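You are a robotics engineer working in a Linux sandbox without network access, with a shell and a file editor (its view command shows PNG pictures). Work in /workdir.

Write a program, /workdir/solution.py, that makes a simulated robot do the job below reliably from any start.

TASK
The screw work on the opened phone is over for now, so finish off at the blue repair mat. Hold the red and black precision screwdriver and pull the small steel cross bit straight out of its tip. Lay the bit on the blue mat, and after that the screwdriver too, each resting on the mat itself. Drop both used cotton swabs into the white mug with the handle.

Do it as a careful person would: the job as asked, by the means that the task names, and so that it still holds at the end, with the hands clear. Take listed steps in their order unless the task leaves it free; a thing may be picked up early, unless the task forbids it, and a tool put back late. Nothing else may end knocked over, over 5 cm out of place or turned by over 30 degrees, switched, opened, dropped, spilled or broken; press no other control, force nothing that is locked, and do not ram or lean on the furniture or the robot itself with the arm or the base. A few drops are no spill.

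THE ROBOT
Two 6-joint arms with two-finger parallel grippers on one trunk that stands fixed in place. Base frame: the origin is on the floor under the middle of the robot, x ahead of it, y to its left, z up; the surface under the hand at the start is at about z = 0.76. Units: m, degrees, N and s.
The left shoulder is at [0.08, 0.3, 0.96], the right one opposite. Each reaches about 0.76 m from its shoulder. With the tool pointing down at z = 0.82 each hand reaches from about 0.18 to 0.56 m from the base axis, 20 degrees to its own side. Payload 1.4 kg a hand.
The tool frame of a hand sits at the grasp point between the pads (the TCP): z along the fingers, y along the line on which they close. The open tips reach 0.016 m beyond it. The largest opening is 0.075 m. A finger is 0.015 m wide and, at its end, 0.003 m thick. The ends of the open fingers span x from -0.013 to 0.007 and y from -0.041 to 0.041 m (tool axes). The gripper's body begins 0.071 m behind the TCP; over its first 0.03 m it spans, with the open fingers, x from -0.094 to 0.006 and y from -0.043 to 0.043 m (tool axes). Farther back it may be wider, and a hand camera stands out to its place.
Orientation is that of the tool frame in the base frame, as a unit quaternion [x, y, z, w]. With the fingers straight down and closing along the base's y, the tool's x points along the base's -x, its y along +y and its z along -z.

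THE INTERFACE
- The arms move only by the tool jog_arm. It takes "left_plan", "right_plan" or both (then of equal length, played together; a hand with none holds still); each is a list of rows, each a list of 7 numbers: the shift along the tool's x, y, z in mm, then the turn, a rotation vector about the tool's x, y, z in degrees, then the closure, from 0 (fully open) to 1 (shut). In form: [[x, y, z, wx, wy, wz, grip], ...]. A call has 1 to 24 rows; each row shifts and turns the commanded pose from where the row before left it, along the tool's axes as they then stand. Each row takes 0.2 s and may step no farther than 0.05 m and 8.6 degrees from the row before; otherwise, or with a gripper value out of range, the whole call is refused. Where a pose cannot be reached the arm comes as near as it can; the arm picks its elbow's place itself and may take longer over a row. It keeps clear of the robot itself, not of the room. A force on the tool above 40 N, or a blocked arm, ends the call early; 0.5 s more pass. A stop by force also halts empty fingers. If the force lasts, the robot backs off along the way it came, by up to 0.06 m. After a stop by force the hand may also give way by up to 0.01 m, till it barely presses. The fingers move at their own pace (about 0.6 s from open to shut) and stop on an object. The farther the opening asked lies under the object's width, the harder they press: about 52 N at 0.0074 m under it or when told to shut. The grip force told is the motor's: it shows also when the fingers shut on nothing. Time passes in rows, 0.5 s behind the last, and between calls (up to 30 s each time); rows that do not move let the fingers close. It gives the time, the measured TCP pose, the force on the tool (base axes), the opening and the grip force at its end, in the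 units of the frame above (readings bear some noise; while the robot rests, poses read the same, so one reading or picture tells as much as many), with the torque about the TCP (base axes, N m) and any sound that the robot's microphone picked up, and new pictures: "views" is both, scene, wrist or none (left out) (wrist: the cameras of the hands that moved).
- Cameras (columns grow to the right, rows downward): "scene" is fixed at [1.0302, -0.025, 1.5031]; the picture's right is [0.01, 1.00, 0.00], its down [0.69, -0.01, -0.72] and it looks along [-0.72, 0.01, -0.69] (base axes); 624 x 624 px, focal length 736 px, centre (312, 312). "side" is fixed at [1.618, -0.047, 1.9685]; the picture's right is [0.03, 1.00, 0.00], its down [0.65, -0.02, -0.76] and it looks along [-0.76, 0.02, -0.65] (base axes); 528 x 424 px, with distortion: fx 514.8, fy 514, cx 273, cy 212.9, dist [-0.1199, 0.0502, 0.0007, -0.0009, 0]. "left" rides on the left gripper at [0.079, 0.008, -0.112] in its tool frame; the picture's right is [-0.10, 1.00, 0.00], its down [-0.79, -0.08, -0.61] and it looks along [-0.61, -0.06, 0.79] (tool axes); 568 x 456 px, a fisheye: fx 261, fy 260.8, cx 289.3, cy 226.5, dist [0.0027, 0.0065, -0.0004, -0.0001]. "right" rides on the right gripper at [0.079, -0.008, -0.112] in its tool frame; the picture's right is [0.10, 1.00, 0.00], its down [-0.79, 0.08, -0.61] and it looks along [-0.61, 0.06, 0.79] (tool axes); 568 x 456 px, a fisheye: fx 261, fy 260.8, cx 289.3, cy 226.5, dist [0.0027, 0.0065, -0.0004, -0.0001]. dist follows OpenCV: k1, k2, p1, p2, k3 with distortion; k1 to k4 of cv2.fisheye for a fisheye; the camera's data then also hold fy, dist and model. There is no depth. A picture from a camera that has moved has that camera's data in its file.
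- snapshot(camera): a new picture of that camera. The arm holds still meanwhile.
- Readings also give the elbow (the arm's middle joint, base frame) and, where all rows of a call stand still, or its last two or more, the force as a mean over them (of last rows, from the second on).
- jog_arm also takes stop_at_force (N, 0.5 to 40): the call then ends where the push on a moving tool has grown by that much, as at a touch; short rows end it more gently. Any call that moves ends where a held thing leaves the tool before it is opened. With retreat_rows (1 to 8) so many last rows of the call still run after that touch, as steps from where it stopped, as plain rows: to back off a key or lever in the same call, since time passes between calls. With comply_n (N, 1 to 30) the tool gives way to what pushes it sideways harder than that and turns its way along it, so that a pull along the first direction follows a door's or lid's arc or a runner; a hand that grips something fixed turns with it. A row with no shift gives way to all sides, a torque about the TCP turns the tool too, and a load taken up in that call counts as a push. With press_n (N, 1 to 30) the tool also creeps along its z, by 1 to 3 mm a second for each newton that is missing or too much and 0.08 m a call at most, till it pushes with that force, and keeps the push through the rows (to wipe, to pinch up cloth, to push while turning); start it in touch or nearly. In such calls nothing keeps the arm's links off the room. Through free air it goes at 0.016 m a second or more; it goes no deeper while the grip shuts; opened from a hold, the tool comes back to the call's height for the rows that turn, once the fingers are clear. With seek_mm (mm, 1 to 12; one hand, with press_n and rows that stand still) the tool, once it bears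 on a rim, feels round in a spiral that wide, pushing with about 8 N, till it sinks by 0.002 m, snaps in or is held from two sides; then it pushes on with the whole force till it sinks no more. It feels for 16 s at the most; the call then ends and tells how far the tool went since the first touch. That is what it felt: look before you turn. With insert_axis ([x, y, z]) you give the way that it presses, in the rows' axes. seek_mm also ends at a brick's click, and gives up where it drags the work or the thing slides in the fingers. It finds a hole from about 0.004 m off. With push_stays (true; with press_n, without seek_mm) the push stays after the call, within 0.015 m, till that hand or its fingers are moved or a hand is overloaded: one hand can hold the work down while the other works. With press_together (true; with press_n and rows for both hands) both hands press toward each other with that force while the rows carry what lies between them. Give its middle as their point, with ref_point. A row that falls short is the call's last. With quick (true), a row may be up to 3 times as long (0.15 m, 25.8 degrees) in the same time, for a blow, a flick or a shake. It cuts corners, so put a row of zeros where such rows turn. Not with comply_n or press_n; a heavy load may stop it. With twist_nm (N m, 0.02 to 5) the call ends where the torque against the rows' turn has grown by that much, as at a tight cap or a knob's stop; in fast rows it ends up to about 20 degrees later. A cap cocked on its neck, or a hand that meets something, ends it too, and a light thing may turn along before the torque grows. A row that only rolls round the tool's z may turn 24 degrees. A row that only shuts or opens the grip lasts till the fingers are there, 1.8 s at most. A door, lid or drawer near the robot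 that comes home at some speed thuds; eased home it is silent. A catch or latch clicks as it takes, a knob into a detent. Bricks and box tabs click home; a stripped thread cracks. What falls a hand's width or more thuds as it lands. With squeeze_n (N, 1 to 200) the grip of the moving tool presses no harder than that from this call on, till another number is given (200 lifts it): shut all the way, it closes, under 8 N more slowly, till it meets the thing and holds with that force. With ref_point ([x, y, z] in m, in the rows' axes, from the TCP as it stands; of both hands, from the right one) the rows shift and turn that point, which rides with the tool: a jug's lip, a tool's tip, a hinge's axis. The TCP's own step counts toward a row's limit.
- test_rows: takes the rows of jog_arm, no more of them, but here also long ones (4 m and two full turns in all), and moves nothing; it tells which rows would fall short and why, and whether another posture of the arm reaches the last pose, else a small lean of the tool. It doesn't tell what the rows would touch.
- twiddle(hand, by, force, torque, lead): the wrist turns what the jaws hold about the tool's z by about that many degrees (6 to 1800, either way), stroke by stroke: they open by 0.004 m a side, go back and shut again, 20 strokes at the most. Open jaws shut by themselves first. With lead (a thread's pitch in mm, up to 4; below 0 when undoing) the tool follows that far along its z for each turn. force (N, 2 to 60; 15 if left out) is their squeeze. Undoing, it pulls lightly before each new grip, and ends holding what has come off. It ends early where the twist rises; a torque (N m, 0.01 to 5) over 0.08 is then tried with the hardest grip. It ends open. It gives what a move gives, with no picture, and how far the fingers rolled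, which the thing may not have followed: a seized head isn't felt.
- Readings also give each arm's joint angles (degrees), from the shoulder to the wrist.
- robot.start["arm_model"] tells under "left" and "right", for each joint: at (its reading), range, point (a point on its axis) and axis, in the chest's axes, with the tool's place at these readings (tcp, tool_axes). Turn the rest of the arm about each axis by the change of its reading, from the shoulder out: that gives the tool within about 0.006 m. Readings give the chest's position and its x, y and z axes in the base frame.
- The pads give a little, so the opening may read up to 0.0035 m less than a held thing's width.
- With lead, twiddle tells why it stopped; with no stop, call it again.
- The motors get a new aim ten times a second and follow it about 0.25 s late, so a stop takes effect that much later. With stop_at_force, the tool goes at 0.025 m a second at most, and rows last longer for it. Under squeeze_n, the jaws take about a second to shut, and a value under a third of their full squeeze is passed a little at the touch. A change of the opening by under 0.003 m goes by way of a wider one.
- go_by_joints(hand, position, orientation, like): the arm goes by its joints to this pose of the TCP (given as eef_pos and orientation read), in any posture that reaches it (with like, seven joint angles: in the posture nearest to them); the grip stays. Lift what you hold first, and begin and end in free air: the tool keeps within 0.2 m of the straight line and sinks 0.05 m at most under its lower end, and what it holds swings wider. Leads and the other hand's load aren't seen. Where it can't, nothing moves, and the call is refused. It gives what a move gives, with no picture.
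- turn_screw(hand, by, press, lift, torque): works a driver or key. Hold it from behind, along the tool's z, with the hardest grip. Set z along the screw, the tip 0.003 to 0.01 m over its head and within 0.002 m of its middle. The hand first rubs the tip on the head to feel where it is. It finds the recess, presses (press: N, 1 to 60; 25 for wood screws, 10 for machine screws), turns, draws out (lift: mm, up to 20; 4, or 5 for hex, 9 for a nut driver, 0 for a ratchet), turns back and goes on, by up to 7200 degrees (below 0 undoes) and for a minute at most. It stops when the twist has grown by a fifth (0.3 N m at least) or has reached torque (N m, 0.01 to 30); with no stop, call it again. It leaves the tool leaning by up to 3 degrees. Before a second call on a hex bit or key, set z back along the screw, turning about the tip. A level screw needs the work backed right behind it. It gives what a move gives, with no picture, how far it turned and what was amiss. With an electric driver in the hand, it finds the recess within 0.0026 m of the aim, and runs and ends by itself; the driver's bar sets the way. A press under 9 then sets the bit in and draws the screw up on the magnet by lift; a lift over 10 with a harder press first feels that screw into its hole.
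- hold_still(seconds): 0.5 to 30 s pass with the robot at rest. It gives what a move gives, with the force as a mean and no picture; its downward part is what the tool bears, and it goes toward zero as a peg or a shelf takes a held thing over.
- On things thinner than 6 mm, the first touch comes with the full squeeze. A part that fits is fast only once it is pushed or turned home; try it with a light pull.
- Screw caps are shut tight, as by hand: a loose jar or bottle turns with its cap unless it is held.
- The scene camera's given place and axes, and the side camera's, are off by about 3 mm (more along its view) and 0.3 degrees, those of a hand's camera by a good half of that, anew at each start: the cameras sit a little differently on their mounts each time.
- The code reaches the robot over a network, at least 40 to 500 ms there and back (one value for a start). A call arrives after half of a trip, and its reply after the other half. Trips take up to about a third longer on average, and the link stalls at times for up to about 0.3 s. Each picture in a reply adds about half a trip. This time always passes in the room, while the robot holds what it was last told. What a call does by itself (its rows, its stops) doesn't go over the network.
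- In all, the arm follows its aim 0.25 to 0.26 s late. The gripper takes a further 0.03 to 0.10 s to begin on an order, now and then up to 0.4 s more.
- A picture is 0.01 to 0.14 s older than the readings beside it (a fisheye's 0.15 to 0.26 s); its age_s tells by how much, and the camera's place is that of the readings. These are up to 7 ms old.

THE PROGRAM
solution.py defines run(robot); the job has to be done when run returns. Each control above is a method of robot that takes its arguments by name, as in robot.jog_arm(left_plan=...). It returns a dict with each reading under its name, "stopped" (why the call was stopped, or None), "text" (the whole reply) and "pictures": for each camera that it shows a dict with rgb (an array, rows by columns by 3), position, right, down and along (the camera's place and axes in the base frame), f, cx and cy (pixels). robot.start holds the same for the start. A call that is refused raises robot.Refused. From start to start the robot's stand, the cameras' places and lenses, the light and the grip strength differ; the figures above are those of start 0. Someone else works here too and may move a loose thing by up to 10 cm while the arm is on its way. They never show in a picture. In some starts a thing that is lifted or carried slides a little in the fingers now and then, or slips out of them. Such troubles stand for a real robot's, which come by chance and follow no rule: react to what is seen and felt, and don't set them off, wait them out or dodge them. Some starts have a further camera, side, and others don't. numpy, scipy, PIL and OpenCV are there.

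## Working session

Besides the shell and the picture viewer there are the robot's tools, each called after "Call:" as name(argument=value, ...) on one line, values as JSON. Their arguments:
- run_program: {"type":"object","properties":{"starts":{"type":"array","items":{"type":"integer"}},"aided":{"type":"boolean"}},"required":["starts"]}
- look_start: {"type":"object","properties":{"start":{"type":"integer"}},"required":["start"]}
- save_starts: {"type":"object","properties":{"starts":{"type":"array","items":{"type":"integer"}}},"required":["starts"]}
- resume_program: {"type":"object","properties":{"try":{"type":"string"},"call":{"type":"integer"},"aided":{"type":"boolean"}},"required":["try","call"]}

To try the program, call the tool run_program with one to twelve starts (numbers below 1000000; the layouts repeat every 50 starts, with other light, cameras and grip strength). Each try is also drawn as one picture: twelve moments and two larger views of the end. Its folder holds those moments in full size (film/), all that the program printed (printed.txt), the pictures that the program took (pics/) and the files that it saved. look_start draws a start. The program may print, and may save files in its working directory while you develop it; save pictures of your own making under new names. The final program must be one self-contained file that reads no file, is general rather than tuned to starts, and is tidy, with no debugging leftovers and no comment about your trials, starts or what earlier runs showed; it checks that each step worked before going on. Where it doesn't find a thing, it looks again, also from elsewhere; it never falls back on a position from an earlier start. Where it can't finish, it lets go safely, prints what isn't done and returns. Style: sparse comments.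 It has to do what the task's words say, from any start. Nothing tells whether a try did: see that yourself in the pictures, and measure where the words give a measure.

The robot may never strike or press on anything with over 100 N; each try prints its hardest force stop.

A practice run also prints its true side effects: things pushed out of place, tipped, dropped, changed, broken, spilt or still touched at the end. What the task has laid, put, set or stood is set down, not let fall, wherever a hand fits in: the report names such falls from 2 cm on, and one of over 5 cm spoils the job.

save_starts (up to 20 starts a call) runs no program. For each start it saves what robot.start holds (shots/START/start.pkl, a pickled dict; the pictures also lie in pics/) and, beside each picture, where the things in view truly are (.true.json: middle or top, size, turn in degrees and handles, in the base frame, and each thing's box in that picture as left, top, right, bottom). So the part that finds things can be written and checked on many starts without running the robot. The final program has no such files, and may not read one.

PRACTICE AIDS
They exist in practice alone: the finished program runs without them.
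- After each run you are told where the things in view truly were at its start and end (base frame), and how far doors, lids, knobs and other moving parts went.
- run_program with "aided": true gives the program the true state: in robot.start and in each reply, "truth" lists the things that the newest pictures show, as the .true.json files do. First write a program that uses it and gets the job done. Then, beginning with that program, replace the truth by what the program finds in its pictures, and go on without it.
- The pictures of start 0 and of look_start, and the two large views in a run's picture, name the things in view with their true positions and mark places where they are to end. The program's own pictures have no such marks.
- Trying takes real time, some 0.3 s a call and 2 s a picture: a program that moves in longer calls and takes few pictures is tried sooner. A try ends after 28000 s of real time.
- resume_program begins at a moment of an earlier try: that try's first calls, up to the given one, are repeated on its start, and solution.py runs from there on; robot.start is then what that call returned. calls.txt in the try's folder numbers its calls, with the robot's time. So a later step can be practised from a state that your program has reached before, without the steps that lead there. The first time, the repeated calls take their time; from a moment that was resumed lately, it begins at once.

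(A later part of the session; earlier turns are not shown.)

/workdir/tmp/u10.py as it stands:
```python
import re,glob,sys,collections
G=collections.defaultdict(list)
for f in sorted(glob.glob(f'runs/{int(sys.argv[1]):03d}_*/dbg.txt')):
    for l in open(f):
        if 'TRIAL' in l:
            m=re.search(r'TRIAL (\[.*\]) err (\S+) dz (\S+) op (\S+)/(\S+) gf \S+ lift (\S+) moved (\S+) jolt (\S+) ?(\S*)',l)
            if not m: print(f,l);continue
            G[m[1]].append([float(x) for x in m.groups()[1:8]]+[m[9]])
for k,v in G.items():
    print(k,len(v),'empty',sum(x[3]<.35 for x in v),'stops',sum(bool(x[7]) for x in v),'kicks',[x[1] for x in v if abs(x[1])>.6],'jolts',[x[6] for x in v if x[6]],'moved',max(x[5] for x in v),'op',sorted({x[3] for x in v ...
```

Call:
run_program(starts=[41,44,47,1], aided=true)

```text
start 41: the program ran to its end; ended at 620 s after 394 calls; force stops 0; side effects: none; picture: runs/021_start41/film.png
truly, at the start (base frame, m): precision screwdriver middle [0.277, -0.166, 0.772], turned 10.0 degrees; silicone repair mat middle [0.418, 0.078, 0.763], turned -90.0 degrees; used cotton swab middle [0.459, 0.087, 0.765], turned -69.0 degrees; mug middle [0.658, 0.054, 0.808], turned -90.0 degrees; used cotton swab middle [0.42, 0.149, 0.765], turned 147.0 degrees; pry pick middle [0.36, 0.398, 0.855], turned -80.0 degrees; wrapper scrap middle [0.439, -0.35, 0.791], turned -131.0 degrees; cracker middle [0.421, -0.365, 0.789], turned -133.0 degrees; cracker middle [0.42, -0.362, 0.784], turned -129.0 degrees; foam pad case lid middle [0.378, 0.395, 0.851], turned to -0.0 degrees (shut 0.0, open 170.0); cracker middle [0.42, -0.36, 0.78], turned -131.0 degrees; cracker middle [0.419, -0.357, 0.775], turned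 -134.0 degrees; plastic spacer frame middle [0.395, 0.388, 0.857], turned -100.0 degrees; black foam pad middle [0.378, 0.395, 0.837], turned -109.0 degrees; foam pad case middle [0.378, 0.395, 0.84], turned -109.0 degrees; cracker middle [0.419, -0.355, 0.771], turned -131.0 degrees
truly, at the end (base frame, m): precision screwdriver middle [0.277, -0.166, 0.772], turned 10.0 degrees; silicone repair mat middle [0.418, 0.078, 0.763], turned -90.0 degrees; used cotton swab middle [0.665, 0.063, 0.798], turned -24.0 degrees; mug middle [0.658, 0.054, 0.808], turned -90.0 degrees; used cotton swab middle [0.666, 0.059, 0.811], turned 152.0 degrees; pry pick middle [0.36, 0.398, 0.855], turned -80.0 degrees; foam pad case lid middle [0.378, 0.395, 0.851], turned to -0.0 degrees (shut 0.0, open 170.0); plastic spacer frame middle [0.395, 0.388, 0.857], turned -100.0 degrees; pry pick case lid middle [0.382, 0.411, 0.873], turned to -0.0 degrees (shut 0.0, open 170.0); pry pick case middle [0.382, 0.411, 0.862], turned -109.0 degrees; black foam pad middle [0.378, 0.395, 0.837], turned -109.0 degrees; foam pad case middle [0.378, 0.395, 0.84], turned -109.0 degrees; wrapper scrap middle [0.439, -0.35, 0.791], turned -131.0 degrees; cracker middle [0.421, -0.365, 0.789], turned -133.0 degrees; pry pick middle [0.365, 0.437, 0.855], turned 60.0 degrees; cracker middle [0.42, -0.362, 0.784], turned -129.0 degrees
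truly, parts that move: foam pad case lid turns from 0 (shut) to 170 (open) degrees: -0 at the start, -0 to -0 on the way, -0 at the end; pry pick case lid turns from 0 (shut) to 170 (open) degrees: -0 at the start, -0 to -0 on the way, -0 at the end; tweezer leaf turns from 3 (shut) to 0 (open) degrees: 3.2 at the start, 3.2 to 3.2 on the way, 3.2 at the end; battery plug turns from 0 (shut) to 80 (open) degrees: -0 at the start, -0 to -0 on the way, -0 at the end; screwdriver swivel cap turns from 0 (shut) to 360 (open) degrees: 0 at the start, 0 to 0 on the way, 0 at the end; new battery plug turns from 0 (shut) to 80 (open) degrees: 80 at the start, 80 to 80 on the way, 80 at the end; multimeter box lid turns from 0 (shut) to 150 (open) degrees: -0 at the start, -0 to -0 on the way, -0 at the end

start 44: the program ran to its end; ended at 377 s after 225 calls; force stops 0; side effects: phone is still touched; picture: runs/021_start44/film.png
truly, at the start (base frame, m): precision screwdriver middle [0.277, -0.166, 0.772], turned 10.0 degrees; silicone repair mat middle [0.418, 0.078, 0.763], turned -90.0 degrees; used cotton swab middle [0.459, 0.087, 0.765], turned -69.0 degrees; mug middle [0.658, 0.054, 0.808], turned -90.0 degrees; used cotton swab middle [0.42, 0.149, 0.765], turned 147.0 degrees; pry pick middle [0.36, 0.398, 0.855], turned -80.0 degrees; wrapper scrap middle [0.439, -0.35, 0.791], turned -131.0 degrees; cracker middle [0.421, -0.365, 0.789], turned -133.0 degrees; cracker middle [0.42, -0.362, 0.784], turned -129.0 degrees; cracker middle [0.42, -0.36, 0.78], turned -131.0 degrees; foam pad case lid middle [0.378, 0.395, 0.851], turned to -0.0 degrees (shut 0.0, open 170.0); cracker middle [0.419, -0.357, 0.775], turned -134.0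 degrees; plastic spacer frame middle [0.395, 0.388, 0.857], turned -100.0 degrees; cracker middle [0.419, -0.355, 0.771], turned -131.0 degrees; black foam pad middle [0.378, 0.395, 0.837], turned -109.0 degrees; foam pad case middle [0.378, 0.395, 0.84], turned -109.0 degrees
truly, at the end (base frame, m): precision screwdriver middle [0.277, -0.166, 0.772], turned 10.0 degrees; silicone repair mat middle [0.418, 0.078, 0.763], turned -90.0 degrees; used cotton swab middle [0.441, 0.096, 0.765], turned -90.0 degrees; mug middle [0.658, 0.054, 0.808], turned -90.0 degrees; used cotton swab middle [0.409, 0.105, 0.769], turned -112.0 degrees; battery bracket middle [0.389, 0.072, 0.77], turned -90.0 degrees; flex bracket middle [0.387, 0.038, 0.77], turned -90.0 degrees; opened phone middle [0.357, 0.048, 0.767], turned -90.0 degrees; sensor ribbon middle [0.366, 0.114, 0.771]; board flex cable middle [0.343, 0.049, 0.77], turned -90.0 degrees; phone battery middle [0.345, 0.047, 0.768], turned -90.0 degrees; screen flex cable middle [0.344, 0.028, 0.77], turned -90.0 degrees; job slip middle [0.523, 0.185, 0.764], its own corners [[0.503, 0.215, 0.763], [0.502, 0.155, 0.763], [0.542, 0.155, 0.763], [0.543, 0.215, 0.763]], 100% lying open; tweezer leaf middle [0.34, -0.039, 0.767], turned to 3.2 degrees (shut 3.0, open 0.0); bent tweezers middle [0.345, -0.031, 0.763], turned 41.0 degrees; speaker module middle [0.294, 0.047, 0.767], turned -90.0 degrees
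truly, parts that move: foam pad case lid turns from 0 (shut) to 170 (open) degrees: -0 at the start, -0 to -0 on the way, -0 at the end; pry pick case lid turns from 0 (shut) to 170 (open) degrees: -0 at the start, -0 to -0 on the way, -0 at the end; tweezer leaf turns from 3 (shut) to 0 (open) degrees: 3.2 at the start, 3.2 to 3.2 on the way, 3.2 at the end; screwdriver swivel cap turns from 0 (shut) to 360 (open) degrees: 0 at the start, 0 to 0 on the way, 0 at the end; battery plug turns from 0 (shut) to 80 (open) degrees: -0 at the start, -0 to -0 on the way, -0 at the end
Traceback (most recent call last):
  File "solution.py", line 1445, in run
    _run(_L)
    ~~~~^^^^
  File "solution.py", line 1478, in _run
    job.drop_swab(job.take_swab(job.find_swab())); arm.rise(0.95)
                  ~~~~~~~~~~~~~^^^^^^^^^^^^^^^^^
  File "solution.py", line 1421, in new
    try: r = old(*a, **k)
             ~~~^^^^^^^^^
  File "solution.py", line 1254, in take_swab
    swab = self.take(arm, swab, self.plan_swab_grip, self.track_thin, 20, (0.35 * MM, 5.5 * MM))
  File "solution.py", line 1421, in new
    try: r = old(*a, **k)
             ~~~^^^^^^^^^
  File "solution.py", line 987, in take
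    raise Trouble("the fingers did not get it alone")
<run_path>.Trouble: the fingers did not get it alone

start 47: the program ran to its end; ended at 897 s after 437 calls; force stops 0; side effects: none; picture: runs/021_start47/film.png
truly, at the start (base frame, m): precision screwdriver middle [0.277, -0.166, 0.772], turned 10.0 degrees; silicone repair mat middle [0.418, 0.078, 0.763], turned -90.0 degrees; used cotton swab middle [0.459, 0.087, 0.765], turned -69.0 degrees; mug middle [0.658, 0.054, 0.808], turned -90.0 degrees; used cotton swab middle [0.42, 0.149, 0.765], turned 147.0 degrees; pry pick middle [0.36, 0.398, 0.855], turned -80.0 degrees; wrapper scrap middle [0.439, -0.35, 0.791], turned -131.0 degrees; cracker middle [0.421, -0.365, 0.789], turned -133.0 degrees; cracker middle [0.42, -0.362, 0.784], turned -129.0 degrees; cracker middle [0.42, -0.36, 0.78], turned -131.0 degrees; cracker middle [0.419, -0.357, 0.775], turned -134.0 degrees; foam pad case lid middle [0.378, 0.395, 0.851], turned to -0.0 degrees (shut 0.0, open 170.0); cracker middle [0.419, -0.355, 0.771], turned -131.0 degrees; plastic spacer frame middle [0.395, 0.388, 0.857], turned -100.0 degrees; black foam pad middle [0.378, 0.395, 0.837], turned -109.0 degrees; foam pad case middle [0.378, 0.395, 0.84], turned -109.0 degrees
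truly, at the end (base frame, m): precision screwdriver middle [0.277, -0.166, 0.772], turned 10.0 degrees; silicone repair mat middle [0.418, 0.078, 0.763], turned -90.0 degrees; used cotton swab middle [0.668, 0.058, 0.8], turned -22.0 degrees; mug middle [0.658, 0.054, 0.808], turned -90.0 degrees; used cotton swab middle [0.66, 0.06, 0.8], turned 155.0 degrees; pry pick middle [0.36, 0.398, 0.855], turned -80.0 degrees; plastic spacer frame middle [0.395, 0.388, 0.857], turned -100.0 degrees; foam pad case lid middle [0.378, 0.395, 0.851], turned to -0.0 degrees (shut 0.0, open 170.0); pry pick case lid middle [0.382, 0.411, 0.873], turned to -0.0 degrees (shut 0.0, open 170.0); pry pick case middle [0.382, 0.411, 0.862], turned -109.0 degrees; black foam pad middle [0.378, 0.395, 0.837], turned -109.0 degrees; foam pad case middle [0.378, 0.395, 0.84], turned -109.0 degrees; wrapper scrap middle [0.439, -0.35, 0.791], turned -131.0 degrees; cracker middle [0.421, -0.365, 0.789], turned -133.0 degrees; cracker middle [0.42, -0.362, 0.784], turned -129.0 degrees; cracker middle [0.42, -0.36, 0.78], turned -131.0 degrees
truly, parts that move: foam pad case lid turns from 0 (shut) to 170 (open) degrees: -0 at the start, -0 to -0 on the way, -0 at the end; pry pick case lid turns from 0 (shut) to 170 (open) degrees: -0 at the start, -0 to -0 on the way, -0 at the end; tweezer leaf turns from 3 (shut) to 0 (open) degrees: 3.2 at the start, 3.2 to 3.2 on the way, 3.2 at the end; battery plug turns from 0 (shut) to 80 (open) degrees: -0 at the start, -0 to -0 on the way, -0 at the end; screwdriver swivel cap turns from 0 (shut) to 360 (open) degrees: 0 at the start, 0 to 0 on the way, 0 at the end; new battery plug turns from 0 (shut) to 80 (open) degrees: 80 at the start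, 80 to 80 on the way, 80 at the end; multimeter box lid turns from 0 (shut) to 150 (open) degrees: -0 at the start, -0 to -0 on the way, -0 at the end

start 1: the program ran to its end; ended at 481 s after 270 calls; force stops 0; side effects: none; picture: runs/021_start1/film.png
truly, at the start (base frame, m): precision screwdriver middle [0.327, -0.166, 0.772], turned 10.0 degrees; silicone repair mat middle [0.468, 0.078, 0.763], turned -90.0 degrees; used cotton swab middle [0.509, 0.087, 0.765], turned -69.0 degrees; mug middle [0.708, 0.054, 0.808], turned -90.0 degrees; used cotton swab middle [0.47, 0.149, 0.765], turned 147.0 degrees; pry pick middle [0.41, 0.398, 0.855], turned -80.0 degrees; plastic spacer frame middle [0.445, 0.388, 0.857], turned -100.0 degrees; foam pad case lid middle [0.428, 0.395, 0.851], turned to -0.0 degrees (shut 0.0, open 170.0); black foam pad middle [0.428, 0.395, 0.837], turned -109.0 degrees; foam pad case middle [0.428, 0.395, 0.84], turned -109.0 degrees; pry pick case lid middle [0.432, 0.411, 0.873], turned to -0.0 degrees (shut 0.0, open 170.0); pry pick case middle [0.432, 0.411, 0.862], turned -109.0 degrees; thin black cable middle [0.373, -0.25, 0.763]; cracker middle [0.471, -0.365, 0.789], turned -133.0 degrees; cracker middle [0.47, -0.362, 0.784], turned -129.0 degrees; plate middle [0.447, -0.368, 0.774], turned -90.0 degrees
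truly, at the end (base frame, m): precision screwdriver middle [0.327, -0.166, 0.772], turned 10.0 degrees; silicone repair mat middle [0.468, 0.078, 0.763], turned -90.0 degrees; used cotton swab middle [0.709, 0.075, 0.785], turned -17.0 degrees; mug middle [0.708, 0.054, 0.808], turned -90.0 degrees; used cotton swab middle [0.65, 0.28, 0.765], turned 155.0 degrees; spudger middle [0.664, 0.012, 0.762], turned -81.0 degrees; cross bit middle [0.324, -0.108, 0.775], turned 10.0 degrees; flex bracket middle [0.436, 0.038, 0.77], turned -90.0 degrees; tweezer leaf middle [0.39, -0.039, 0.767], turned to 3.2 degrees (shut 3.0, open 0.0); bent tweezers middle [0.395, -0.031, 0.763], turned 41.0 degrees; opened phone middle [0.407, 0.048, 0.767], turned -90.0 degrees; black extension lead middle [0.501, -0.228, 0.765]; screwdriver swivel cap middle [0.33, -0.233, 0.769], turned to 0.0 degrees (shut 0.0, open 360.0); thin black cable middle [0.373, -0.25, 0.763]; job slip middle [0.573, 0.185, 0.764], its own corners [[0.553, 0.215, 0.763], [0.552, 0.155, 0.763], [0.592, 0.155, 0.763], [0.593, 0.215, 0.763]], 100% lying open; screen flex cable middle [0.393, 0.028, 0.77], turned -90.0 degrees
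truly, parts that move: foam pad case lid turns from 0 (shut) to 170 (open) degrees: -0 at the start, -0 to -0 on the way, -0 at the end; pry pick case lid turns from 0 (shut) to 170 (open) degrees: -0 at the start, -0 to -0 on the way, -0 at the end; multimeter box lid turns from 0 (shut) to 150 (open) degrees: -0 at the start, -0 to -0 on the way, -0 at the end; tweezer leaf turns from 3 (shut) to 0 (open) degrees: 3.2 at the start, 3.2 to 3.2 on the way, 3.2 at the end; screwdriver swivel cap turns from 0 (shut) to 360 (open) degrees: 0 at the start, 0 to 0 on the way, 0 at the end; new battery plug turns from 0 (shut) to 80 (open) degrees: 80 at the start, 80 to 80 on the way, 80 at the end; battery plug turns from 0 (shut) to 80 (open) degrees: -0 at the start, -0 to -0 on the way, -0 at the end
Traceback (most recent call last):
  File "solution.py", line 1445, in run
    _run(_L)
    ~~~~^^^^
  File "solution.py", line 1464, in _run
    s0, o0 = state(); stop = ''; job.tried_grips = []
             ~~~~~^^
  File "solution.py", line 1459, in state
    sw = min((np.array(t['centre']) for t in T if 'swab' in t['name']), key=lambda c: norm(c - swab.centre), default=np.zeros(3))
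  File "solution.py", line 1459, in <lambda>
    sw = min((np.array(t['centre']) for t in T if 'swab' in t['name']), key=lambda c: norm(c - swab.centre), default=np.zeros(3))
                                                                                               ^^^^^^^^^^^
AttributeError: 'NoneType' object has no attribute 'centre'
```

```bash
cd /workdir && python3 tmp/u10.py 21; grep TRIAL runs/021_*/dbg.txt | grep -v "op 3" | cut -c9-150; grep NOTE runs/021_*/dbg.txt | cut -c1-100
```

```text
runs/021_start1/dbg.txt [57] TRIAL it is no longer where it was seen

runs/021_start1/dbg.txt [84] TRIAL it is no longer where it was seen

runs/021_start1/dbg.txt [97] TRIAL it is no longer where it was seen

runs/021_start1/dbg.txt [111] TRIAL it is no longer where it was seen

runs/021_start1/dbg.txt [168] TRIAL it is no longer where it was seen

runs/021_start1/dbg.txt [202] TRIAL it is no longer where it was seen

runs/021_start1/dbg.txt [215] TRIAL it is no longer where it was seen

runs/021_start44/dbg.txt [56] TRIAL it is no longer where it was seen

runs/021_start44/dbg.txt [80] TRIAL it is no longer where it was seen

runs/021_start44/dbg.txt [123] TRIAL it is no longer where it was seen

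runs/021_start44/dbg.txt [137] TRIAL it is no longer where it was seen

runs/021_start47/dbg.txt [135] TRIAL it is no longer where it was seen

runs/021_start47/dbg.txt [160] TRIAL it is no longer where it was seen

runs/021_start47/dbg.txt [299] TRIAL it is no longer where it was seen

runs/021_start47/dbg.txt [325] TRIAL it is no longer where it was seen

runs/021_start47/dbg.txt [348] TRIAL it is no longer where it was seen

['A'] 43 empty 0 stops 0 kicks [-1.2] jolts [1.0, 1.0, 1.0, 1.0, 1.0] moved 72.0 op [1.1, 3.2, 3.3, 3.4, 3.5, 3.6, 3.7, 3.8] err [3.9, 4.6, 4.0, 7.4, 7.7, 7.5, 6.9, 7.3, 7.3, 6.8, 6.9, 8.6, 8.8, 9.1, 8.7]
['B'] 25 empty 1 stops 0 kicks [] jolts [1.0, 1.0] moved 67.0 op [0.0, 3.2, 3.5, 3.6] err [6.5, 6.7, 6.9, 6.6, 6.7, 8.1, 7.7, 7.2, 5.0]
_start1/dbg.txt:[57] TRIAL it is no longer where it was seen
_start1/dbg.txt:[84] TRIAL it is no longer where it was seen
_start1/dbg.txt:[97] TRIAL it is no longer where it was seen
_start1/dbg.txt:[111] TRIAL it is no longer where it was seen
_start1/dbg.txt:[168] TRIAL it is no longer where it was seen
_start1/dbg.txt:[202] TRIAL it is no longer where it was seen
_start1/dbg.txt:[215] TRIAL it is no longer where it was seen
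_start44/dbg.txt:[56] TRIAL it is no longer where it was seen
_start44/dbg.txt:[77] TRIAL ['A'] err 7.3 dz 0.0 op 4.0/3.8 gf 19/18 lift 9 moved 9 jolt 1 
_start44/dbg.txt:[80] TRIAL it is no longer where it was seen
_start44/dbg.txt:[116] TRIAL ['A'] err 6.8 dz -0.1 op 1.1/1.1 gf 28/29 lift 7 moved 72 jolt 0 
_start44/dbg.txt:[123] TRIAL it is no longer where it was seen
_start44/dbg.txt:[137] TRIAL it is no longer where it was seen
_start47/dbg.txt:[135] TRIAL it is no longer where it was seen
_start47/dbg.txt:[160] TRIAL it is no longer where it was seen
_start47/dbg.txt:[299] TRIAL it is no longer where it was seen
_start47/dbg.txt:[325] TRIAL it is no longer where it was seen
_start47/dbg.txt:[345] TRIAL ['B'] err 7.2 dz 0.0 op 0.0/0.0 gf 25/25 lift 1 moved 67 jolt 0 
_start47/dbg.txt:[348] TRIAL it is no longer where it was seen
```

```bash
cd /workdir && wc -l src/* && cat src/c_job.py
```

```text
  529 src/a_core.py
  293 src/b_see.py
  564 src/c_job.py
 1386 total


# ---------------------------------------------------------------- the job

THIN_RADIUS = 2.3 * MM
STICK_RADIUS = 1.2 * MM
SWAB_COUNT = 2
SWAB_LENGTH = 75 * MM
HEAD_INSET = 8 * MM
OVER_RIM = 95 * MM
BIT_LENGTH = 28 * MM
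BIT_GRIP_Z = 9.5 * MM
PRESS = 5.5 * MM

# Fingers, body, motor, camera and wrist of a hand, as boxes in mm along the tool's axes.
HAND_BOXES = (((-12, 6), (-12, 12), (-20, 16)), ((-50, 6), (-55, 55), (-100, -60)),
              ((-94, -50), (-35, 35), (-100, -70)), ((40, 88), (-16, 16), (-122, -102)),
              ((-40, 40), (-40, 40), (-200, -120)))
HAND_POINTS = np.array([point for box in HAND_BOXES
                        for point in product(*(np.linspace(*span, 3) for span in box))]) * MM


def fingertips(tcp, axes, openings):
    """Points along the ends of both fingers at each of these openings."""
    spread = np.outer([-1, 1], np.array(openings) / 2 + 1.5 * MM).ravel()
    return tcp + np.array(list(product(np.linspace(TIP_BACK, TIP_FRONT, 5), spread, [TIP_Z]))) @ axes.T


def levelling_pitch(held):
    """The hand's pitch at which the rod that it holds lies level."""
    return np.arctan(-held.axis[2] / held.axis[0])


class Job:
    def __init__(self, robot):
        self.robot = robot
        readings = dict(robot.start)
        self.arms = self.left, self.right = [Arm(robot, name, readings) for name in ("left", "right")]
        self.fixed = {name: View(picture) for name, picture in robot.start["pictures"].items()
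                      if name in ("scene", "side")}
        self.mat = self.room = self.mug = self.bit = None
        self.held = {}
        self.bit_allowance = 0.0
        self.swabs_to_go, self.swab_slipped = SWAB_COUNT, False
        self.swab_routes, self.tried_grips = [], []

    # Looking

    def picture(self, camera):
        return View(self.robot.snapshot(camera=camera)["pictures"][camera])

    def look(self, arm):
        return arm.locate(self.picture(arm.name), self.mat)

    def look_from_afar(self):
        for name, last in self.fixed.items():
            view = self.fixed[name] = self.picture(name)
            if last.registered:
                view.place, view.axes, view.registered = last.place, last.axes, True
            elif self.mat:
                self.mat.register(view, self.mat.middle, 0.015, 0.02)
        return list(self.fixed.values())

    def hover(self, arm, ahead, aside, height, pitch=15):
        """Hold a hand over the mat, ahead of its middle and to the arm's own side."""
        tcp = self.mat.middle + [ahead, aside * arm.side, height]
        for lean in range(pitch, 76, 15):
            axes = tool_axes(bearing(tcp - arm.shoulder), lean * DEG)
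            if arm.chain.strain(tcp, axes) < 8 and self.gap_to_mug(tcp, axes) > 40 * MM:
                arm.travel(tcp, axes)
                return

    def lookouts(self, arm, places):
        for place in places:
            self.hover(arm, *place)
            yield self.look(arm)

    def stand_aside(self, arm):
        self.hover(arm, -0.05, 0.21, 0.18)

    def search_for_mug(self, views):
        return find_mug(views, self.mat, self.mat.middle + [0.25, 0, 0], 0.3)

    def survey(self):
        pictures = self.robot.start["pictures"]
        views = list(self.fixed.values()) + [View(pictures[arm.name]) for arm in self.arms]
        self.mat = Mat.find(views[:1])
        if self.mat:
            for arm, view in zip(self.arms, views[-2:]):
                arm.locate(view, self.mat)
        for arm in self.arms:
            arm.move(*arm.rest, roughly=True)
        views = self.look_from_afar()
        if not self.mat:
            views += [self.picture(arm.name) for arm in self.arms]
            self.mat = next(filter(None, (Mat.find(views[k:] + views[:k]) for k in range(len(views)))), None)
            if not self.mat:
                raise Unseen("the mat")
            views = self.look_from_afar()
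        for arm, places in ((self.left, [(0, 0.13, 0.17), (-0.02, 0.135, 0.07)]),
                            (self.right, [(-0.04, 0.13, 0.09)])):
            arm.closure = 0.55
            views += self.lookouts(arm, places)
        self.room = Room(self.mat, [view for view in views if view.registered])
        self.mug = self.search_for_mug(views)

    # Choosing poses

    def gap_to_mug(self, tcp, axes):
        if self.mug is None:
            return np.inf
        offsets = tcp + HAND_POINTS @ axes.T - self.mug
        beside = np.hypot(offsets[:, 0], offsets[:, 1]) - MUG_RADIUS
        return beside[offsets[:, 2] < 12 * MM].min(initial=np.inf)

    def lowered(self, point, axes, in_hand, openings, widen=2 * MM):
        """The TCP that brings a point of the hand to this one, as far as the fingertips allow."""
        tcp = point - axes @ in_hand
        tips = fingertips(tcp, axes, openings)
        return tcp + UP * max(0, (self.mat.height(tips, widen) - tips[:, 2]).max())

    def choose(self, arm, options):
        """The cheapest of these (cost, tcp, axes, ...) that is in reach and clear of the mug."""
        gaps = [self.gap_to_mug(*option[1:3]) for option in options]
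        costs = [option[0] + 2 * max(0, 45 - gap / MM) for option, gap in zip(options, gaps)]
        best, lowest = None, np.inf
        for k in np.argsort(costs)[:500]:
            if costs[k] < lowest and gaps[k] > 8 * MM:
                cost = costs[k] + 2 * arm.chain.strain(*options[k][1:3])
                if cost < lowest:
                    best, lowest = options[k][1:], cost
        if best is None:
            raise Trouble(f"the {arm.name} hand has no clear way there")
        return best

    # Taking and laying

    def take(self, arm, rod, plan, track, force, thickness):
        """Close in on a lying rod, following it in the hand's camera, and grip it."""
        views = []
        for height in (56 * MM, 24 * MM):
            for _ in range(3):
                tcp, axes, opening = plan(arm, rod)
                arm.closure = 1 - opening / FULL_OPENING
                ahead = -unit(axes[:, 0] * [1, 1, 0])
                arm.travel(tcp + height * UP + max(0, (rod.centre - tcp) @ ahead + 5 * MM) * ahead, axes)
                views.append(self.look(arm))
                before, rod = rod, track(views, rod)
                if rod is None:
                    raise Trouble("it is no longer where it was seen")
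                if norm(rod.centre - before.centre) < 15 * MM and rod.axis @ before.axis > 0.97:
                    break
                del views[:-1]
        tcp, axes, opening = plan(arm, rod)
        if norm(rotvec(axes @ arm.pose()[1].T)) > 8 * DEG or norm((tcp - arm.pose()[0])[:2]) > 8 * MM:
            arm.travel(tcp + height * UP, axes)
        arm.closure = 1 - opening / FULL_OPENING
        arm.move(tcp + 9 * MM * UP, axes, step=7 * MM)
        arm.settle(tcp + 9 * MM * UP, (3, 1.3, 2.5))
        arm.move(tcp, axes, step=4 * MM, touching=True)
        self.tried_grips.append(tcp)
        arm.shut(force)
        if not thickness[0] < arm.opening < thickness[1]:
            arm.open(opening)
            raise Trouble("the fingers did not get it alone")
        held = rod.into(*arm.pose())
        self.held[arm] = Rod(held.centre * [1, 0, 1], unit(held.axis * [1, 0, 1]), rod.length)
        return rod

    def plan_handle_grip(self, arm, screwdriver):
        options, opening = [], 32 * MM
        for way, pitch, roll, skew in product((1, -1), (-10, 0, 15, 30), (-8, 0, 8), (-12, -6, 0, 6, 12)):
            axes = tool_axes(bearing(-way * screwdriver.axis) + skew * DEG, pitch * DEG, roll * DEG)
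            tcp = self.lowered(screwdriver.at(-15 * MM), axes, [0, 0, 7.5 * MM], [opening]) + 0.5 * MM * UP
            options.append((40 * (way < 0) + abs(pitch) + 2 * abs(roll) + abs(skew), tcp, axes, opening))
        return self.choose(arm, options)

    def plan_swab_grip(self, arm, swab):
        """Upright fingers on a cotton head are best: the thin stick can be pinched out from them."""
        end = swab.length / 2
        heads = [end - HEAD_INSET] + [HEAD_INSET - end] * int(swab.length > SWAB_LENGTH - 8 * MM)
        stick = [shift for shift in np.arange(-16, 17, 8) * MM if abs(shift) < max(end - 15 * MM, MM)]
        options = []
        for way, pitch, skew, shift in product((1, -1), (0, 5, 12, 20, 30, 40), range(-30, 31, 15), heads + stick):
            axes = tool_axes(bearing(way * swab.axis) + skew * DEG, pitch * DEG)
            opening = (14 + abs(skew) / 4) * MM
            on_pad = np.clip(pitch / 3 - 2 * way * np.sign(shift), -2, 3) * MM
            grip = at_height(swab.at(shift), DESK_Z - 5 * MM), axes, [on_pad, 0, TIP_Z]
            tcp = self.lowered(*grip, np.linspace(0, opening, 4))
            astride_ridge = self.lowered(*grip, [opening], -MM)[2] < tcp[2] - MM
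            top = swab.at(shift)[2] + (THIN_RADIUS if shift in heads else STICK_RADIUS)
            bite = top - (tcp + axes @ [TIP_FRONT, 0, TIP_Z])[2]
            room = self.room.at(fingertips(tcp, axes, [opening + 5 * MM]))[0].min()
            tcp = tcp - PRESS * UP * (not astride_ridge)
            cost = (pitch + abs(skew) + 50 * (shift in stick) + 70 * astride_ridge
                    + 12 * max(0, 3 - bite / MM) ** 2 + 8 * max(0, 5 - room / MM)
                    + sum(30 * (norm(tcp - tried) < 8 * MM) for tried in self.tried_grips))
            options.append((cost, tcp, axes, opening))
        return self.choose(arm, options)

    def track_screwdriver(self, views, screwdriver):
        found = find_screwdriver(views[-1:], screwdriver.centre, 0.14)
        if found is None or len(views) == 1 or norm(found.centre - screwdriver.centre) > 6 * MM:
            return found
        return fit_screwdriver(views, found, np.eye(3), np.full(3, 4 * MM), np.full(3, 4 * DEG))[0]

    def track_thin(self, views, rod):
        trace = trace_rod(views[-1], rod)
        if trace is None or trace.whiteness < 0.15:
            return None
        shift = (rod.centre - trace.rod.centre) @ trace.rod.axis * (trace.rod.length < rod.length - 6 * MM)
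        length = np.clip(trace.rod.length, rod.length, SWAB_LENGTH)
        return self.settled(Rod(trace.rod.at(shift), trace.rod.axis, length), views[-1])

    def settled(self, rod, view):
        """A thin rod moved along the line of sight to the height at which it rests."""
        along = np.linspace(-0.45, 0.45, 30) * rod.length
        on_stick = (rod.length > 60 * MM) & (abs(along) < 22 * MM)
        ground = self.mat.height(rod.at(along)) + np.where(on_stick, STICK_RADIUS, THIN_RADIUS)
        slopes = np.linspace(-0.12, 0.12, 25)
        heights = (ground - np.outer(slopes, along)).max(1) + 1e-4 * abs(slopes)
        ends = rod.at(along[[0, -1]]) - view.place
        levels = heights.min() + slopes[heights.argmin()] * along[[0, -1]]
        ends = view.place + ends * ((levels - view.place[2]) / ends[:, 2])[:, None]
        return Rod(ends.mean(0), unit(ends[1] - ends[0]), rod.length)

    def lay(self, arm, span, radius, least, leans=(0,), avoid=()):
        """Set the held rod down on a free part of the mat; span is its extent from its centre."""
        held = self.held[arm]
        now = held.out_of(*arm.pose())
        spots = self.room.spots(least)
        options = []
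        for heading, lean in product(np.arange(-105, 106, 7.5), leans):
            axes = tool_axes(heading * DEG, levelling_pitch(held) + lean * DEG)
            axis = axes @ held.axis
            points = spots[:, None] + np.outer(np.linspace(*span, 27), axis)
            things, ridges = (distance.min(1) for distance in self.room.at(points))
            costs = (0.08 * np.linalg.norm(spots - now.centre, axis=1) - np.minimum(things, least + 12 * MM)
                     - 0.7 * np.minimum(ridges, 12 * MM)) / MM + 4 * (1 - axis @ now.axis)
            for box in avoid:
                costs += 10 * self.mat.inside(points, [box], -4 * MM).any(1)
            for k in sorted(np.flatnonzero(things > least), key=costs.__getitem__)[:12]:
                centre = at_height(spots[k], self.mat.height(points[k]).max() + radius)
                tcp = self.lowered(centre, axes, held.centre, [2 * radius])
                options.append((costs[k] + lean / 3, tcp, axes))
        tcp, axes = self.choose(arm, options)
        arm.move(tcp + 22 * MM * UP, axes, step=0.02, roughly=True)
        self.look(arm)
        arm.move(tcp + 6 * MM * UP, axes, step=8 * MM)
        arm.settle(tcp + 6 * MM * UP, (4, 3, 2))
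        arm.move(tcp - MM * UP, axes, step=3.5 * MM, touching=True)
        laid = held.out_of(*arm.pose())
        arm.open(arm.opening + 4 * MM)
        arm.open(arm.opening + 5 * MM)
        arm.rise(tcp[2] + 15 * MM, step=5 * MM)
        arm.rise(tcp[2] + 55 * MM)
        return laid

    # The steps

    def take_screwdriver(self):
        arm = self.right
        places = [(-0.07, 0.22, 0.15), (0, 0.08, 0.17), (0.04, 0.3, 0.17, 30), (-0.1, 0.1, 0.13)]
        for view in chain([self.look(arm)], self.lookouts(arm, places)):
            screwdriver = find_screwdriver([view, *self.look_from_afar()], arm.shoulder + [0.3, 0.13, 0], 0.3, 0.3)
            if screwdriver:
                break
        else:
            raise Unseen("the screwdriver")
        self.take(arm, screwdriver, self.plan_handle_grip, self.track_screwdriver, 45, (10 * MM, 19 * MM))
        tcp = arm.pose()[0]
        inward = unit((self.mat.middle - tcp) * [1, 1, 0])
        arm.move(tcp + 9 * MM * UP, step=5 * MM)
        arm.move(tcp + 24 * MM * UP + 40 * MM * inward, step=0.015, roughly=True)

    def pulling_axes(self, axis):
        """The left hand's axes for taking hold of a bit that points this way."""
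        outward = -axis * np.sign(self.held[self.right].axis[0])
        tilt = rot(unit(np.cross(outward, UP)) * np.arcsin(outward[2]))
        return tilt @ tool_axes(bearing(outward), 15 * DEG, -45 * DEG)

    def pulling_pose(self, screwdriver):
        axes = self.pulling_axes(screwdriver.axis)
        beyond = (13.3 if screwdriver.axis @ axes[:, 0] > 0 else 10) * MM + self.bit_allowance
        return screwdriver.at(CHUCK_END + beyond) - BIT_GRIP_Z * axes[:, 2], axes

    def offer_screwdriver(self):
        """Hold the screwdriver low over a free part of the mat, where the left hand reaches its bit."""
        held, spots, options = self.held[self.right], self.room.spots(15 * MM), []
        for heading in np.arange(-60, 31, 15):
            axes = tool_axes(heading * DEG, levelling_pitch(held), 40 * DEG)
            axis = axes @ held.axis
            things = self.room.at(spots[:, None] + np.outer([-0.04, -0.02, 0, 0.015, 0.03, 0.045], axis))[0]
            costs = (0.06 * abs(spots[:, 1] + 0.03) + 0.02 * spots[:, 0]
                     - np.minimum(things.min(1), 28 * MM)) / MM + 0.1 * abs(heading + 15)
            options += [(costs[k], at_height(spots[k], FLOOR_Z + 34 * MM), axes) for k in np.argsort(costs)[:40]]
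        for _, chuck, axes in sorted(options, key=lambda option: option[0]):
            tcp = chuck - axes @ held.at(CHUCK_END)
            grip = self.pulling_pose(held.out_of(tcp, axes))
            if all(arm.chain.strain(point, frame) < 7 and self.gap_to_mug(point, frame) > 40 * MM
                   for arm, (point, frame) in ((self.right, (tcp, axes)), (self.left, grip))):
                self.right.move(tcp, axes, step=0.02)
                return
        raise Trouble("there is no free place where both hands can meet")

    def see_held_screwdriver(self):
        views = [self.look(arm) for arm in self.arms]
        pose = self.right.pose()
        screwdriver = find_held_screwdriver(views, self.held[self.right], *pose)
        if not self.right.holding or screwdriver is None:
            raise Trouble("the screwdriver is not in the hand as it should be")
        self.held[self.right] = screwdriver.into(*pose)
        return screwdriver, chuck_is_empty(views, screwdriver)

    def pull_bit(self):
        left = self.left
        if not self.right.holding:
            self.take_screwdriver()
        self.offer_screwdriver()
        self.look(self.right)
        tcp, axes = self.pulling_pose(self.held[self.right].out_of(*self.right.pose()))
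        left.closure = 1 - 22 * MM / FULL_OPENING
        left.travel(tcp - 55 * MM * axes[:, 2], axes)
        for back in (18 * MM, 0):
            tcp, axes = self.pulling_pose(self.see_held_screwdriver()[0])
            left.move(tcp - back * axes[:, 2], axes, step=8 * MM)
            left.settle(tcp - back * axes[:, 2], (1, 1, 2))
        screwdriver, empty = self.see_held_screwdriver()
        bit = Rod(screwdriver.at(BIT_END - BIT_LENGTH / 2), screwdriver.axis, BIT_LENGTH)
        if not empty:
            left.settle(self.pulling_pose(screwdriver)[0], (0.8, 0.7, 1.5))
            left.shut(45)
            if not left.holding or left.opening > 5 * MM:
                self.bit_allowance += 2 * MM if left.holding else -1.5 * MM
                left.open(22 * MM)
                raise Trouble("the fingers missed the bit")
            self.held[left] = bit.into(*left.pose())
            self.draw_bit_out(bit.axis)
        self.bit = bit._replace(centre=bit.at(30 * MM))

    def draw_bit_out(self, axis):
        left = self.left
        for stroke in (34 * MM, 12 * MM, 12 * MM):
            with suppress(Trouble):
                left.move(left.pose()[0] + stroke * axis, step=4 * MM, touching=True)
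            screwdriver, empty = self.see_held_screwdriver()
            tcp, axes = left.pose()
            gap = (tcp + BIT_GRIP_Z * axes[:, 2] - screwdriver.at(CHUCK_END)) @ axis
            if empty or left.holding and gap > BIT_LENGTH + 11 * MM:
                return
            if left.opening < 2.2 * MM:
                break
        left.open(22 * MM)
        raise Trouble("the bit stayed in the screwdriver")

    def find_bit(self):
        """The bit, as the nearest small thing that lies where the mat was bare."""
        offset = self.bit.centre - self.mat.middle
        places = [(offset[0] + 0.02, offset[1] + 0.03, 0.09), (offset[0] + 0.07, offset[1], 0.15, 30)]
        for view in chain([self.look(self.left)], self.lookouts(self.left, places)):
            traces = [trace for trace in find_rods(view, at_height(self.bit.centre, FLOOR_Z + THIN_RADIUS), 0.15)
                      if 16 * MM < trace.rod.length < 40 * MM and trace.whiteness > 0.12
                      and trace.plain_ground > 0.7 and self.room.at(trace.rod.centre)[0] > 3 * MM]
            if traces:
                return min((trace.rod for trace in traces), key=lambda rod: norm(rod.centre - self.bit.centre))
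        raise Unseen("a bit on the bare mat")

    def lay_bit(self):
        left, right = self.left, self.right
        tcp = right.pose()[0]
        short = 0.1 - (self.bit.centre[1] - tcp[1])
        if short > 10 * MM:
            right.move(tcp - [0, short, 0], step=0.015)
        if left.holding:
            self.bit = self.lay(left, (-BIT_LENGTH / 2, BIT_LENGTH / 2), THIN_RADIUS, 10 * MM,
                                leans=(0, 10), avoid=[MAT_SCREW_GRID])
        self.bit = self.find_bit()
        self.room.occupy(self.bit)

    def lay_screwdriver(self):
        self.hover(self.left, -0.02, 0.135, 0.09)
        if not self.right.holding:
            self.take_screwdriver()
        self.see_held_screwdriver()
        for swab in self.swabs_in(self.look_from_afar()[0]):
            self.room.occupy(swab)
        laid = self.lay(self.right, (CAP_END + 4 * MM, CHUCK_END - 4 * MM), HANDLE_RADIUS, 12 * MM)
        found = find_screwdriver([self.look(self.right)], laid.centre, 0.12)
        if found is None:
            raise Trouble("the screwdriver is not where it was laid")
        if self.room.at(found.at(np.linspace(CAP_END, CHUCK_END, 40)))[0].min() < 5 * MM:
            raise Trouble("the screwdriver does not lie on the mat alone")

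    def swabs_in(self, view, shortest=44 * MM):
        """The swabs in a picture, each with its axis toward the freer end."""
        swabs = []
        for trace in find_rods(view, at_height(self.mat.middle + [0.07, 0, 0], FLOOR_Z + THIN_RADIUS), 0.3):
            rod = trace.rod
            astray = min((route.distance(rod.centre) for route in self.swab_routes), default=np.inf)
            expected = astray < 0.05 or rod.length > 44 * MM and (
                astray < 0.13 or self.mat.inside(rod.centre, [MAT_OUTLINE]))
            if expected and shortest < rod.length < 100 * MM and looks_like_swab(trace):
                beyond = rod.at(np.outer([-1, 1], rod.length / 2 + np.arange(4, 15) * MM))
                rear, front = abs(blueness(view.colours(beyond))).mean(1)
                swabs.append(self.settled(rod._replace(axis=-rod.axis) if rear > front else rod, view))
        return swabs

    def find_swab(self):
        """The swab that lies most in the open, if any is left."""
        self.stand_aside(self.right)
        places = [(0.02, 0.11, 0.13), (0.12, 0.06, 0.17, 30), (0.03, 0, 0.1), (0.2, 0.15, 0.17, 45),
                  (0.1, -0.06, 0.17, 30)]
        views, swabs = [], []
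        for view in self.lookouts(self.left, places if self.swabs_to_go or self.swab_slipped else places[:2]):
            views.append(view)
            swabs = self.swabs_in(view) or self.swabs_in(self.look_from_afar()[0])
            if swabs:
                break
        if not swabs and self.swabs_to_go:
            swabs = [piece for view in views for piece in self.swabs_in(view, 26 * MM)]
        return max(swabs, key=lambda swab: swab.length, default=None)

    def take_swab(self, swab):
        try:
            arm = self.left
            self.plan_swab_grip(arm, swab)
        except Trouble:
            arm = self.right
            self.stand_aside(self.left)
        goal = swab.centre if self.mug is None else at_height(self.mug, FLOOR_Z)
        self.swab_routes.append(Rod((swab.centre + goal) / 2, unit(goal - swab.centre), norm(goal - swab.centre)))
        swab = self.take(arm, swab, self.plan_swab_grip, self.track_thin, 20, (0.35 * MM, 5.5 * MM))
        (tcp, axes), hidden = arm.pose(), SWAB_LENGTH - swab.length
        held = self.held[arm]
        self.held[arm] = Rod(held.at(-hidden / 2), held.axis, SWAB_LENGTH)
        if hidden > 8 * MM and self.gap_to_mug(tcp + 0.08 * swab.axis, axes) > 30 * MM:
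            # Draw a covered end out at a slope, so that what lies on it slides off and stays.
            pivot, tilt = swab.at(swab.length / 2 - SWAB_LENGTH), rot(np.cross(swab.axis, UP) * 32 * DEG)
            tcp = pivot + tilt @ (tcp - pivot) + 4 * MM * swab.axis
            arm.move(tcp, tilt @ axes, step=4 * MM, touching=True, roughly=True)
            tcp = tcp + (hidden + 5 * MM) * swab.axis
            arm.move(tcp, step=8 * MM, touching=True, roughly=True)
        arm.move(tcp + 30 * MM * UP, step=0.01, roughly=True)
        return arm

    def see_mug(self, arm):
        """Look for the mug anew, and tell how far it is from where it was last seen."""
        views, last = [self.look(arm), *self.look_from_afar()], self.mug
        found = None if last is None else find_mug(views, self.mat, last, 0.13)
        if found is None:
            found = self.search_for_mug(views)
        if found is None:
            raise Unseen("the mug")
        self.mug = found
        return np.inf if last is None else norm(found - last)

    def over_mug(self, arm, height, pitches):
        """A pose with the held swab over the mug's middle and the fingertips this far above its rim."""
        options = []
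        for rank, pitch in enumerate(pitches):
            axes = tool_axes(bearing(self.mug - arm.shoulder), pitch)
            offset = at_height(axes @ self.held[arm].centre, TIP_Z * axes[2, 2])
            options.append((100 * rank, self.mug + height * UP - offset, axes))
        return self.choose(arm, options)

    def drop_swab(self, arm):
        if self.mug is None:
            self.hover(arm, 0.08, 0.05, 0.19, 45)
            self.see_mug(arm)
        steep = np.minimum(levelling_pitch(self.held[arm]) + np.array([78, 70, 60, 50]) * DEG, 90 * DEG)
        offset = (arm.pose()[0] - self.mug) * [1, 1, 0]
        aloft = self.mug + max(norm(offset), 0.12) * unit(offset) + OVER_RIM * UP
        arm.move(aloft, tool_axes(bearing(self.mug - arm.shoulder), 45 * DEG), roughly=True)
        self.see_mug(arm)
        for _ in range(4):
            for height, step in ((OVER_RIM, 0.03), (26 * MM, 0.012)):
                arm.move(*self.over_mug(arm, height, steep), step=step)
                if self.see_mug(arm) > 10 * MM:
                    arm.rise(self.mug[2] + OVER_RIM)
                    break
            else:
                arm.open(16 * MM)
                return
        raise Trouble("the mug is not seen twice in the same place")

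    def drop_swabs(self):
        for _ in range(SWAB_COUNT + 2):
            arm = next((arm for arm in self.arms if arm.holding), None)
            if arm is None:
                swab = self.find_swab()
                if swab is None and self.swabs_to_go:
                    raise Unseen("a swab")
                if swab is None:
                    return
                self.swabs_to_go = max(self.swabs_to_go, 1)
                arm = self.take_swab(swab)
            try:
                self.drop_swab(arm)
            except Trouble:
                self.swab_slipped = True
                raise
            finally:
                if not arm.holding and self.mug is not None and norm((arm.pose()[0] - self.mug)[:2]) < MUG_RADIUS:
                    self.swabs_to_go -= 1
                    arm.rise(self.mug[2] + OVER_RIM)
        raise Trouble("a swab is still outside the mug")

    # Running the steps

    def back_off(self):
        """Take empty hands up and out of each other's way."""
        for arm in self.arms:
            if not arm.holding:
                with suppress(Trouble):
                    arm.open(max(arm.opening, 20 * MM))
                    tcp, axes = arm.pose()
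                    if tcp[2] < CRUISE_Z - 10 * MM:
                        arm.move(tcp + 20 * MM * (UP - axes[:, 2]), step=0.01, roughly=True)
                    if arm is self.left and self.bit is None:
                        self.hover(arm, -0.02, 0.135, 0.09)

    def let_go(self):
        """Set down whatever a hand still holds."""
        for arm in self.arms:
            if arm.holding:
                half = max(self.held[arm].length / 2, -CAP_END * (arm.opening > 8 * MM))
                self.lay(arm, (-half, half), max(arm.opening / 2, THIN_RADIUS), 5 * MM)

    def attempt(self, step, tries):
        searches = 0
        for _ in range(tries):
            try:
                step()
                return True
            except (Trouble, ValueError) as trouble:
                print(f"{step.__name__}: {trouble}")
                searches += isinstance(trouble, Unseen)
            if self.mat:
                self.back_off()
            if searches == 3:
                break
        return False

    def withdraw(self):
        for arm in self.arms:
            with suppress(Trouble):
                arm.travel(*arm.rest)


def run(robot):
    job = Job(robot)
    done = dict.fromkeys(["pull the bit", "lay the bit", "lay the screwdriver", "drop both swabs"], False)
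    if job.attempt(job.survey, 1):
        done["pull the bit"] = job.attempt(job.pull_bit, 8)
        if done["pull the bit"]:
            done["lay the bit"] = job.attempt(job.lay_bit, 4)
        done["lay the screwdriver"] = job.attempt(job.lay_screwdriver, 6)
        job.attempt(job.let_go, 3)
        if not any(arm.holding for arm in job.arms):
            done["drop both swabs"] = job.attempt(job.drop_swabs, 10)
            job.attempt(job.let_go, 3)
    job.withdraw()
    undone = [step for step, worked in done.items() if not worked]
    print("Not done: " + ", ".join(undone) if undone else "The job is done.")
```

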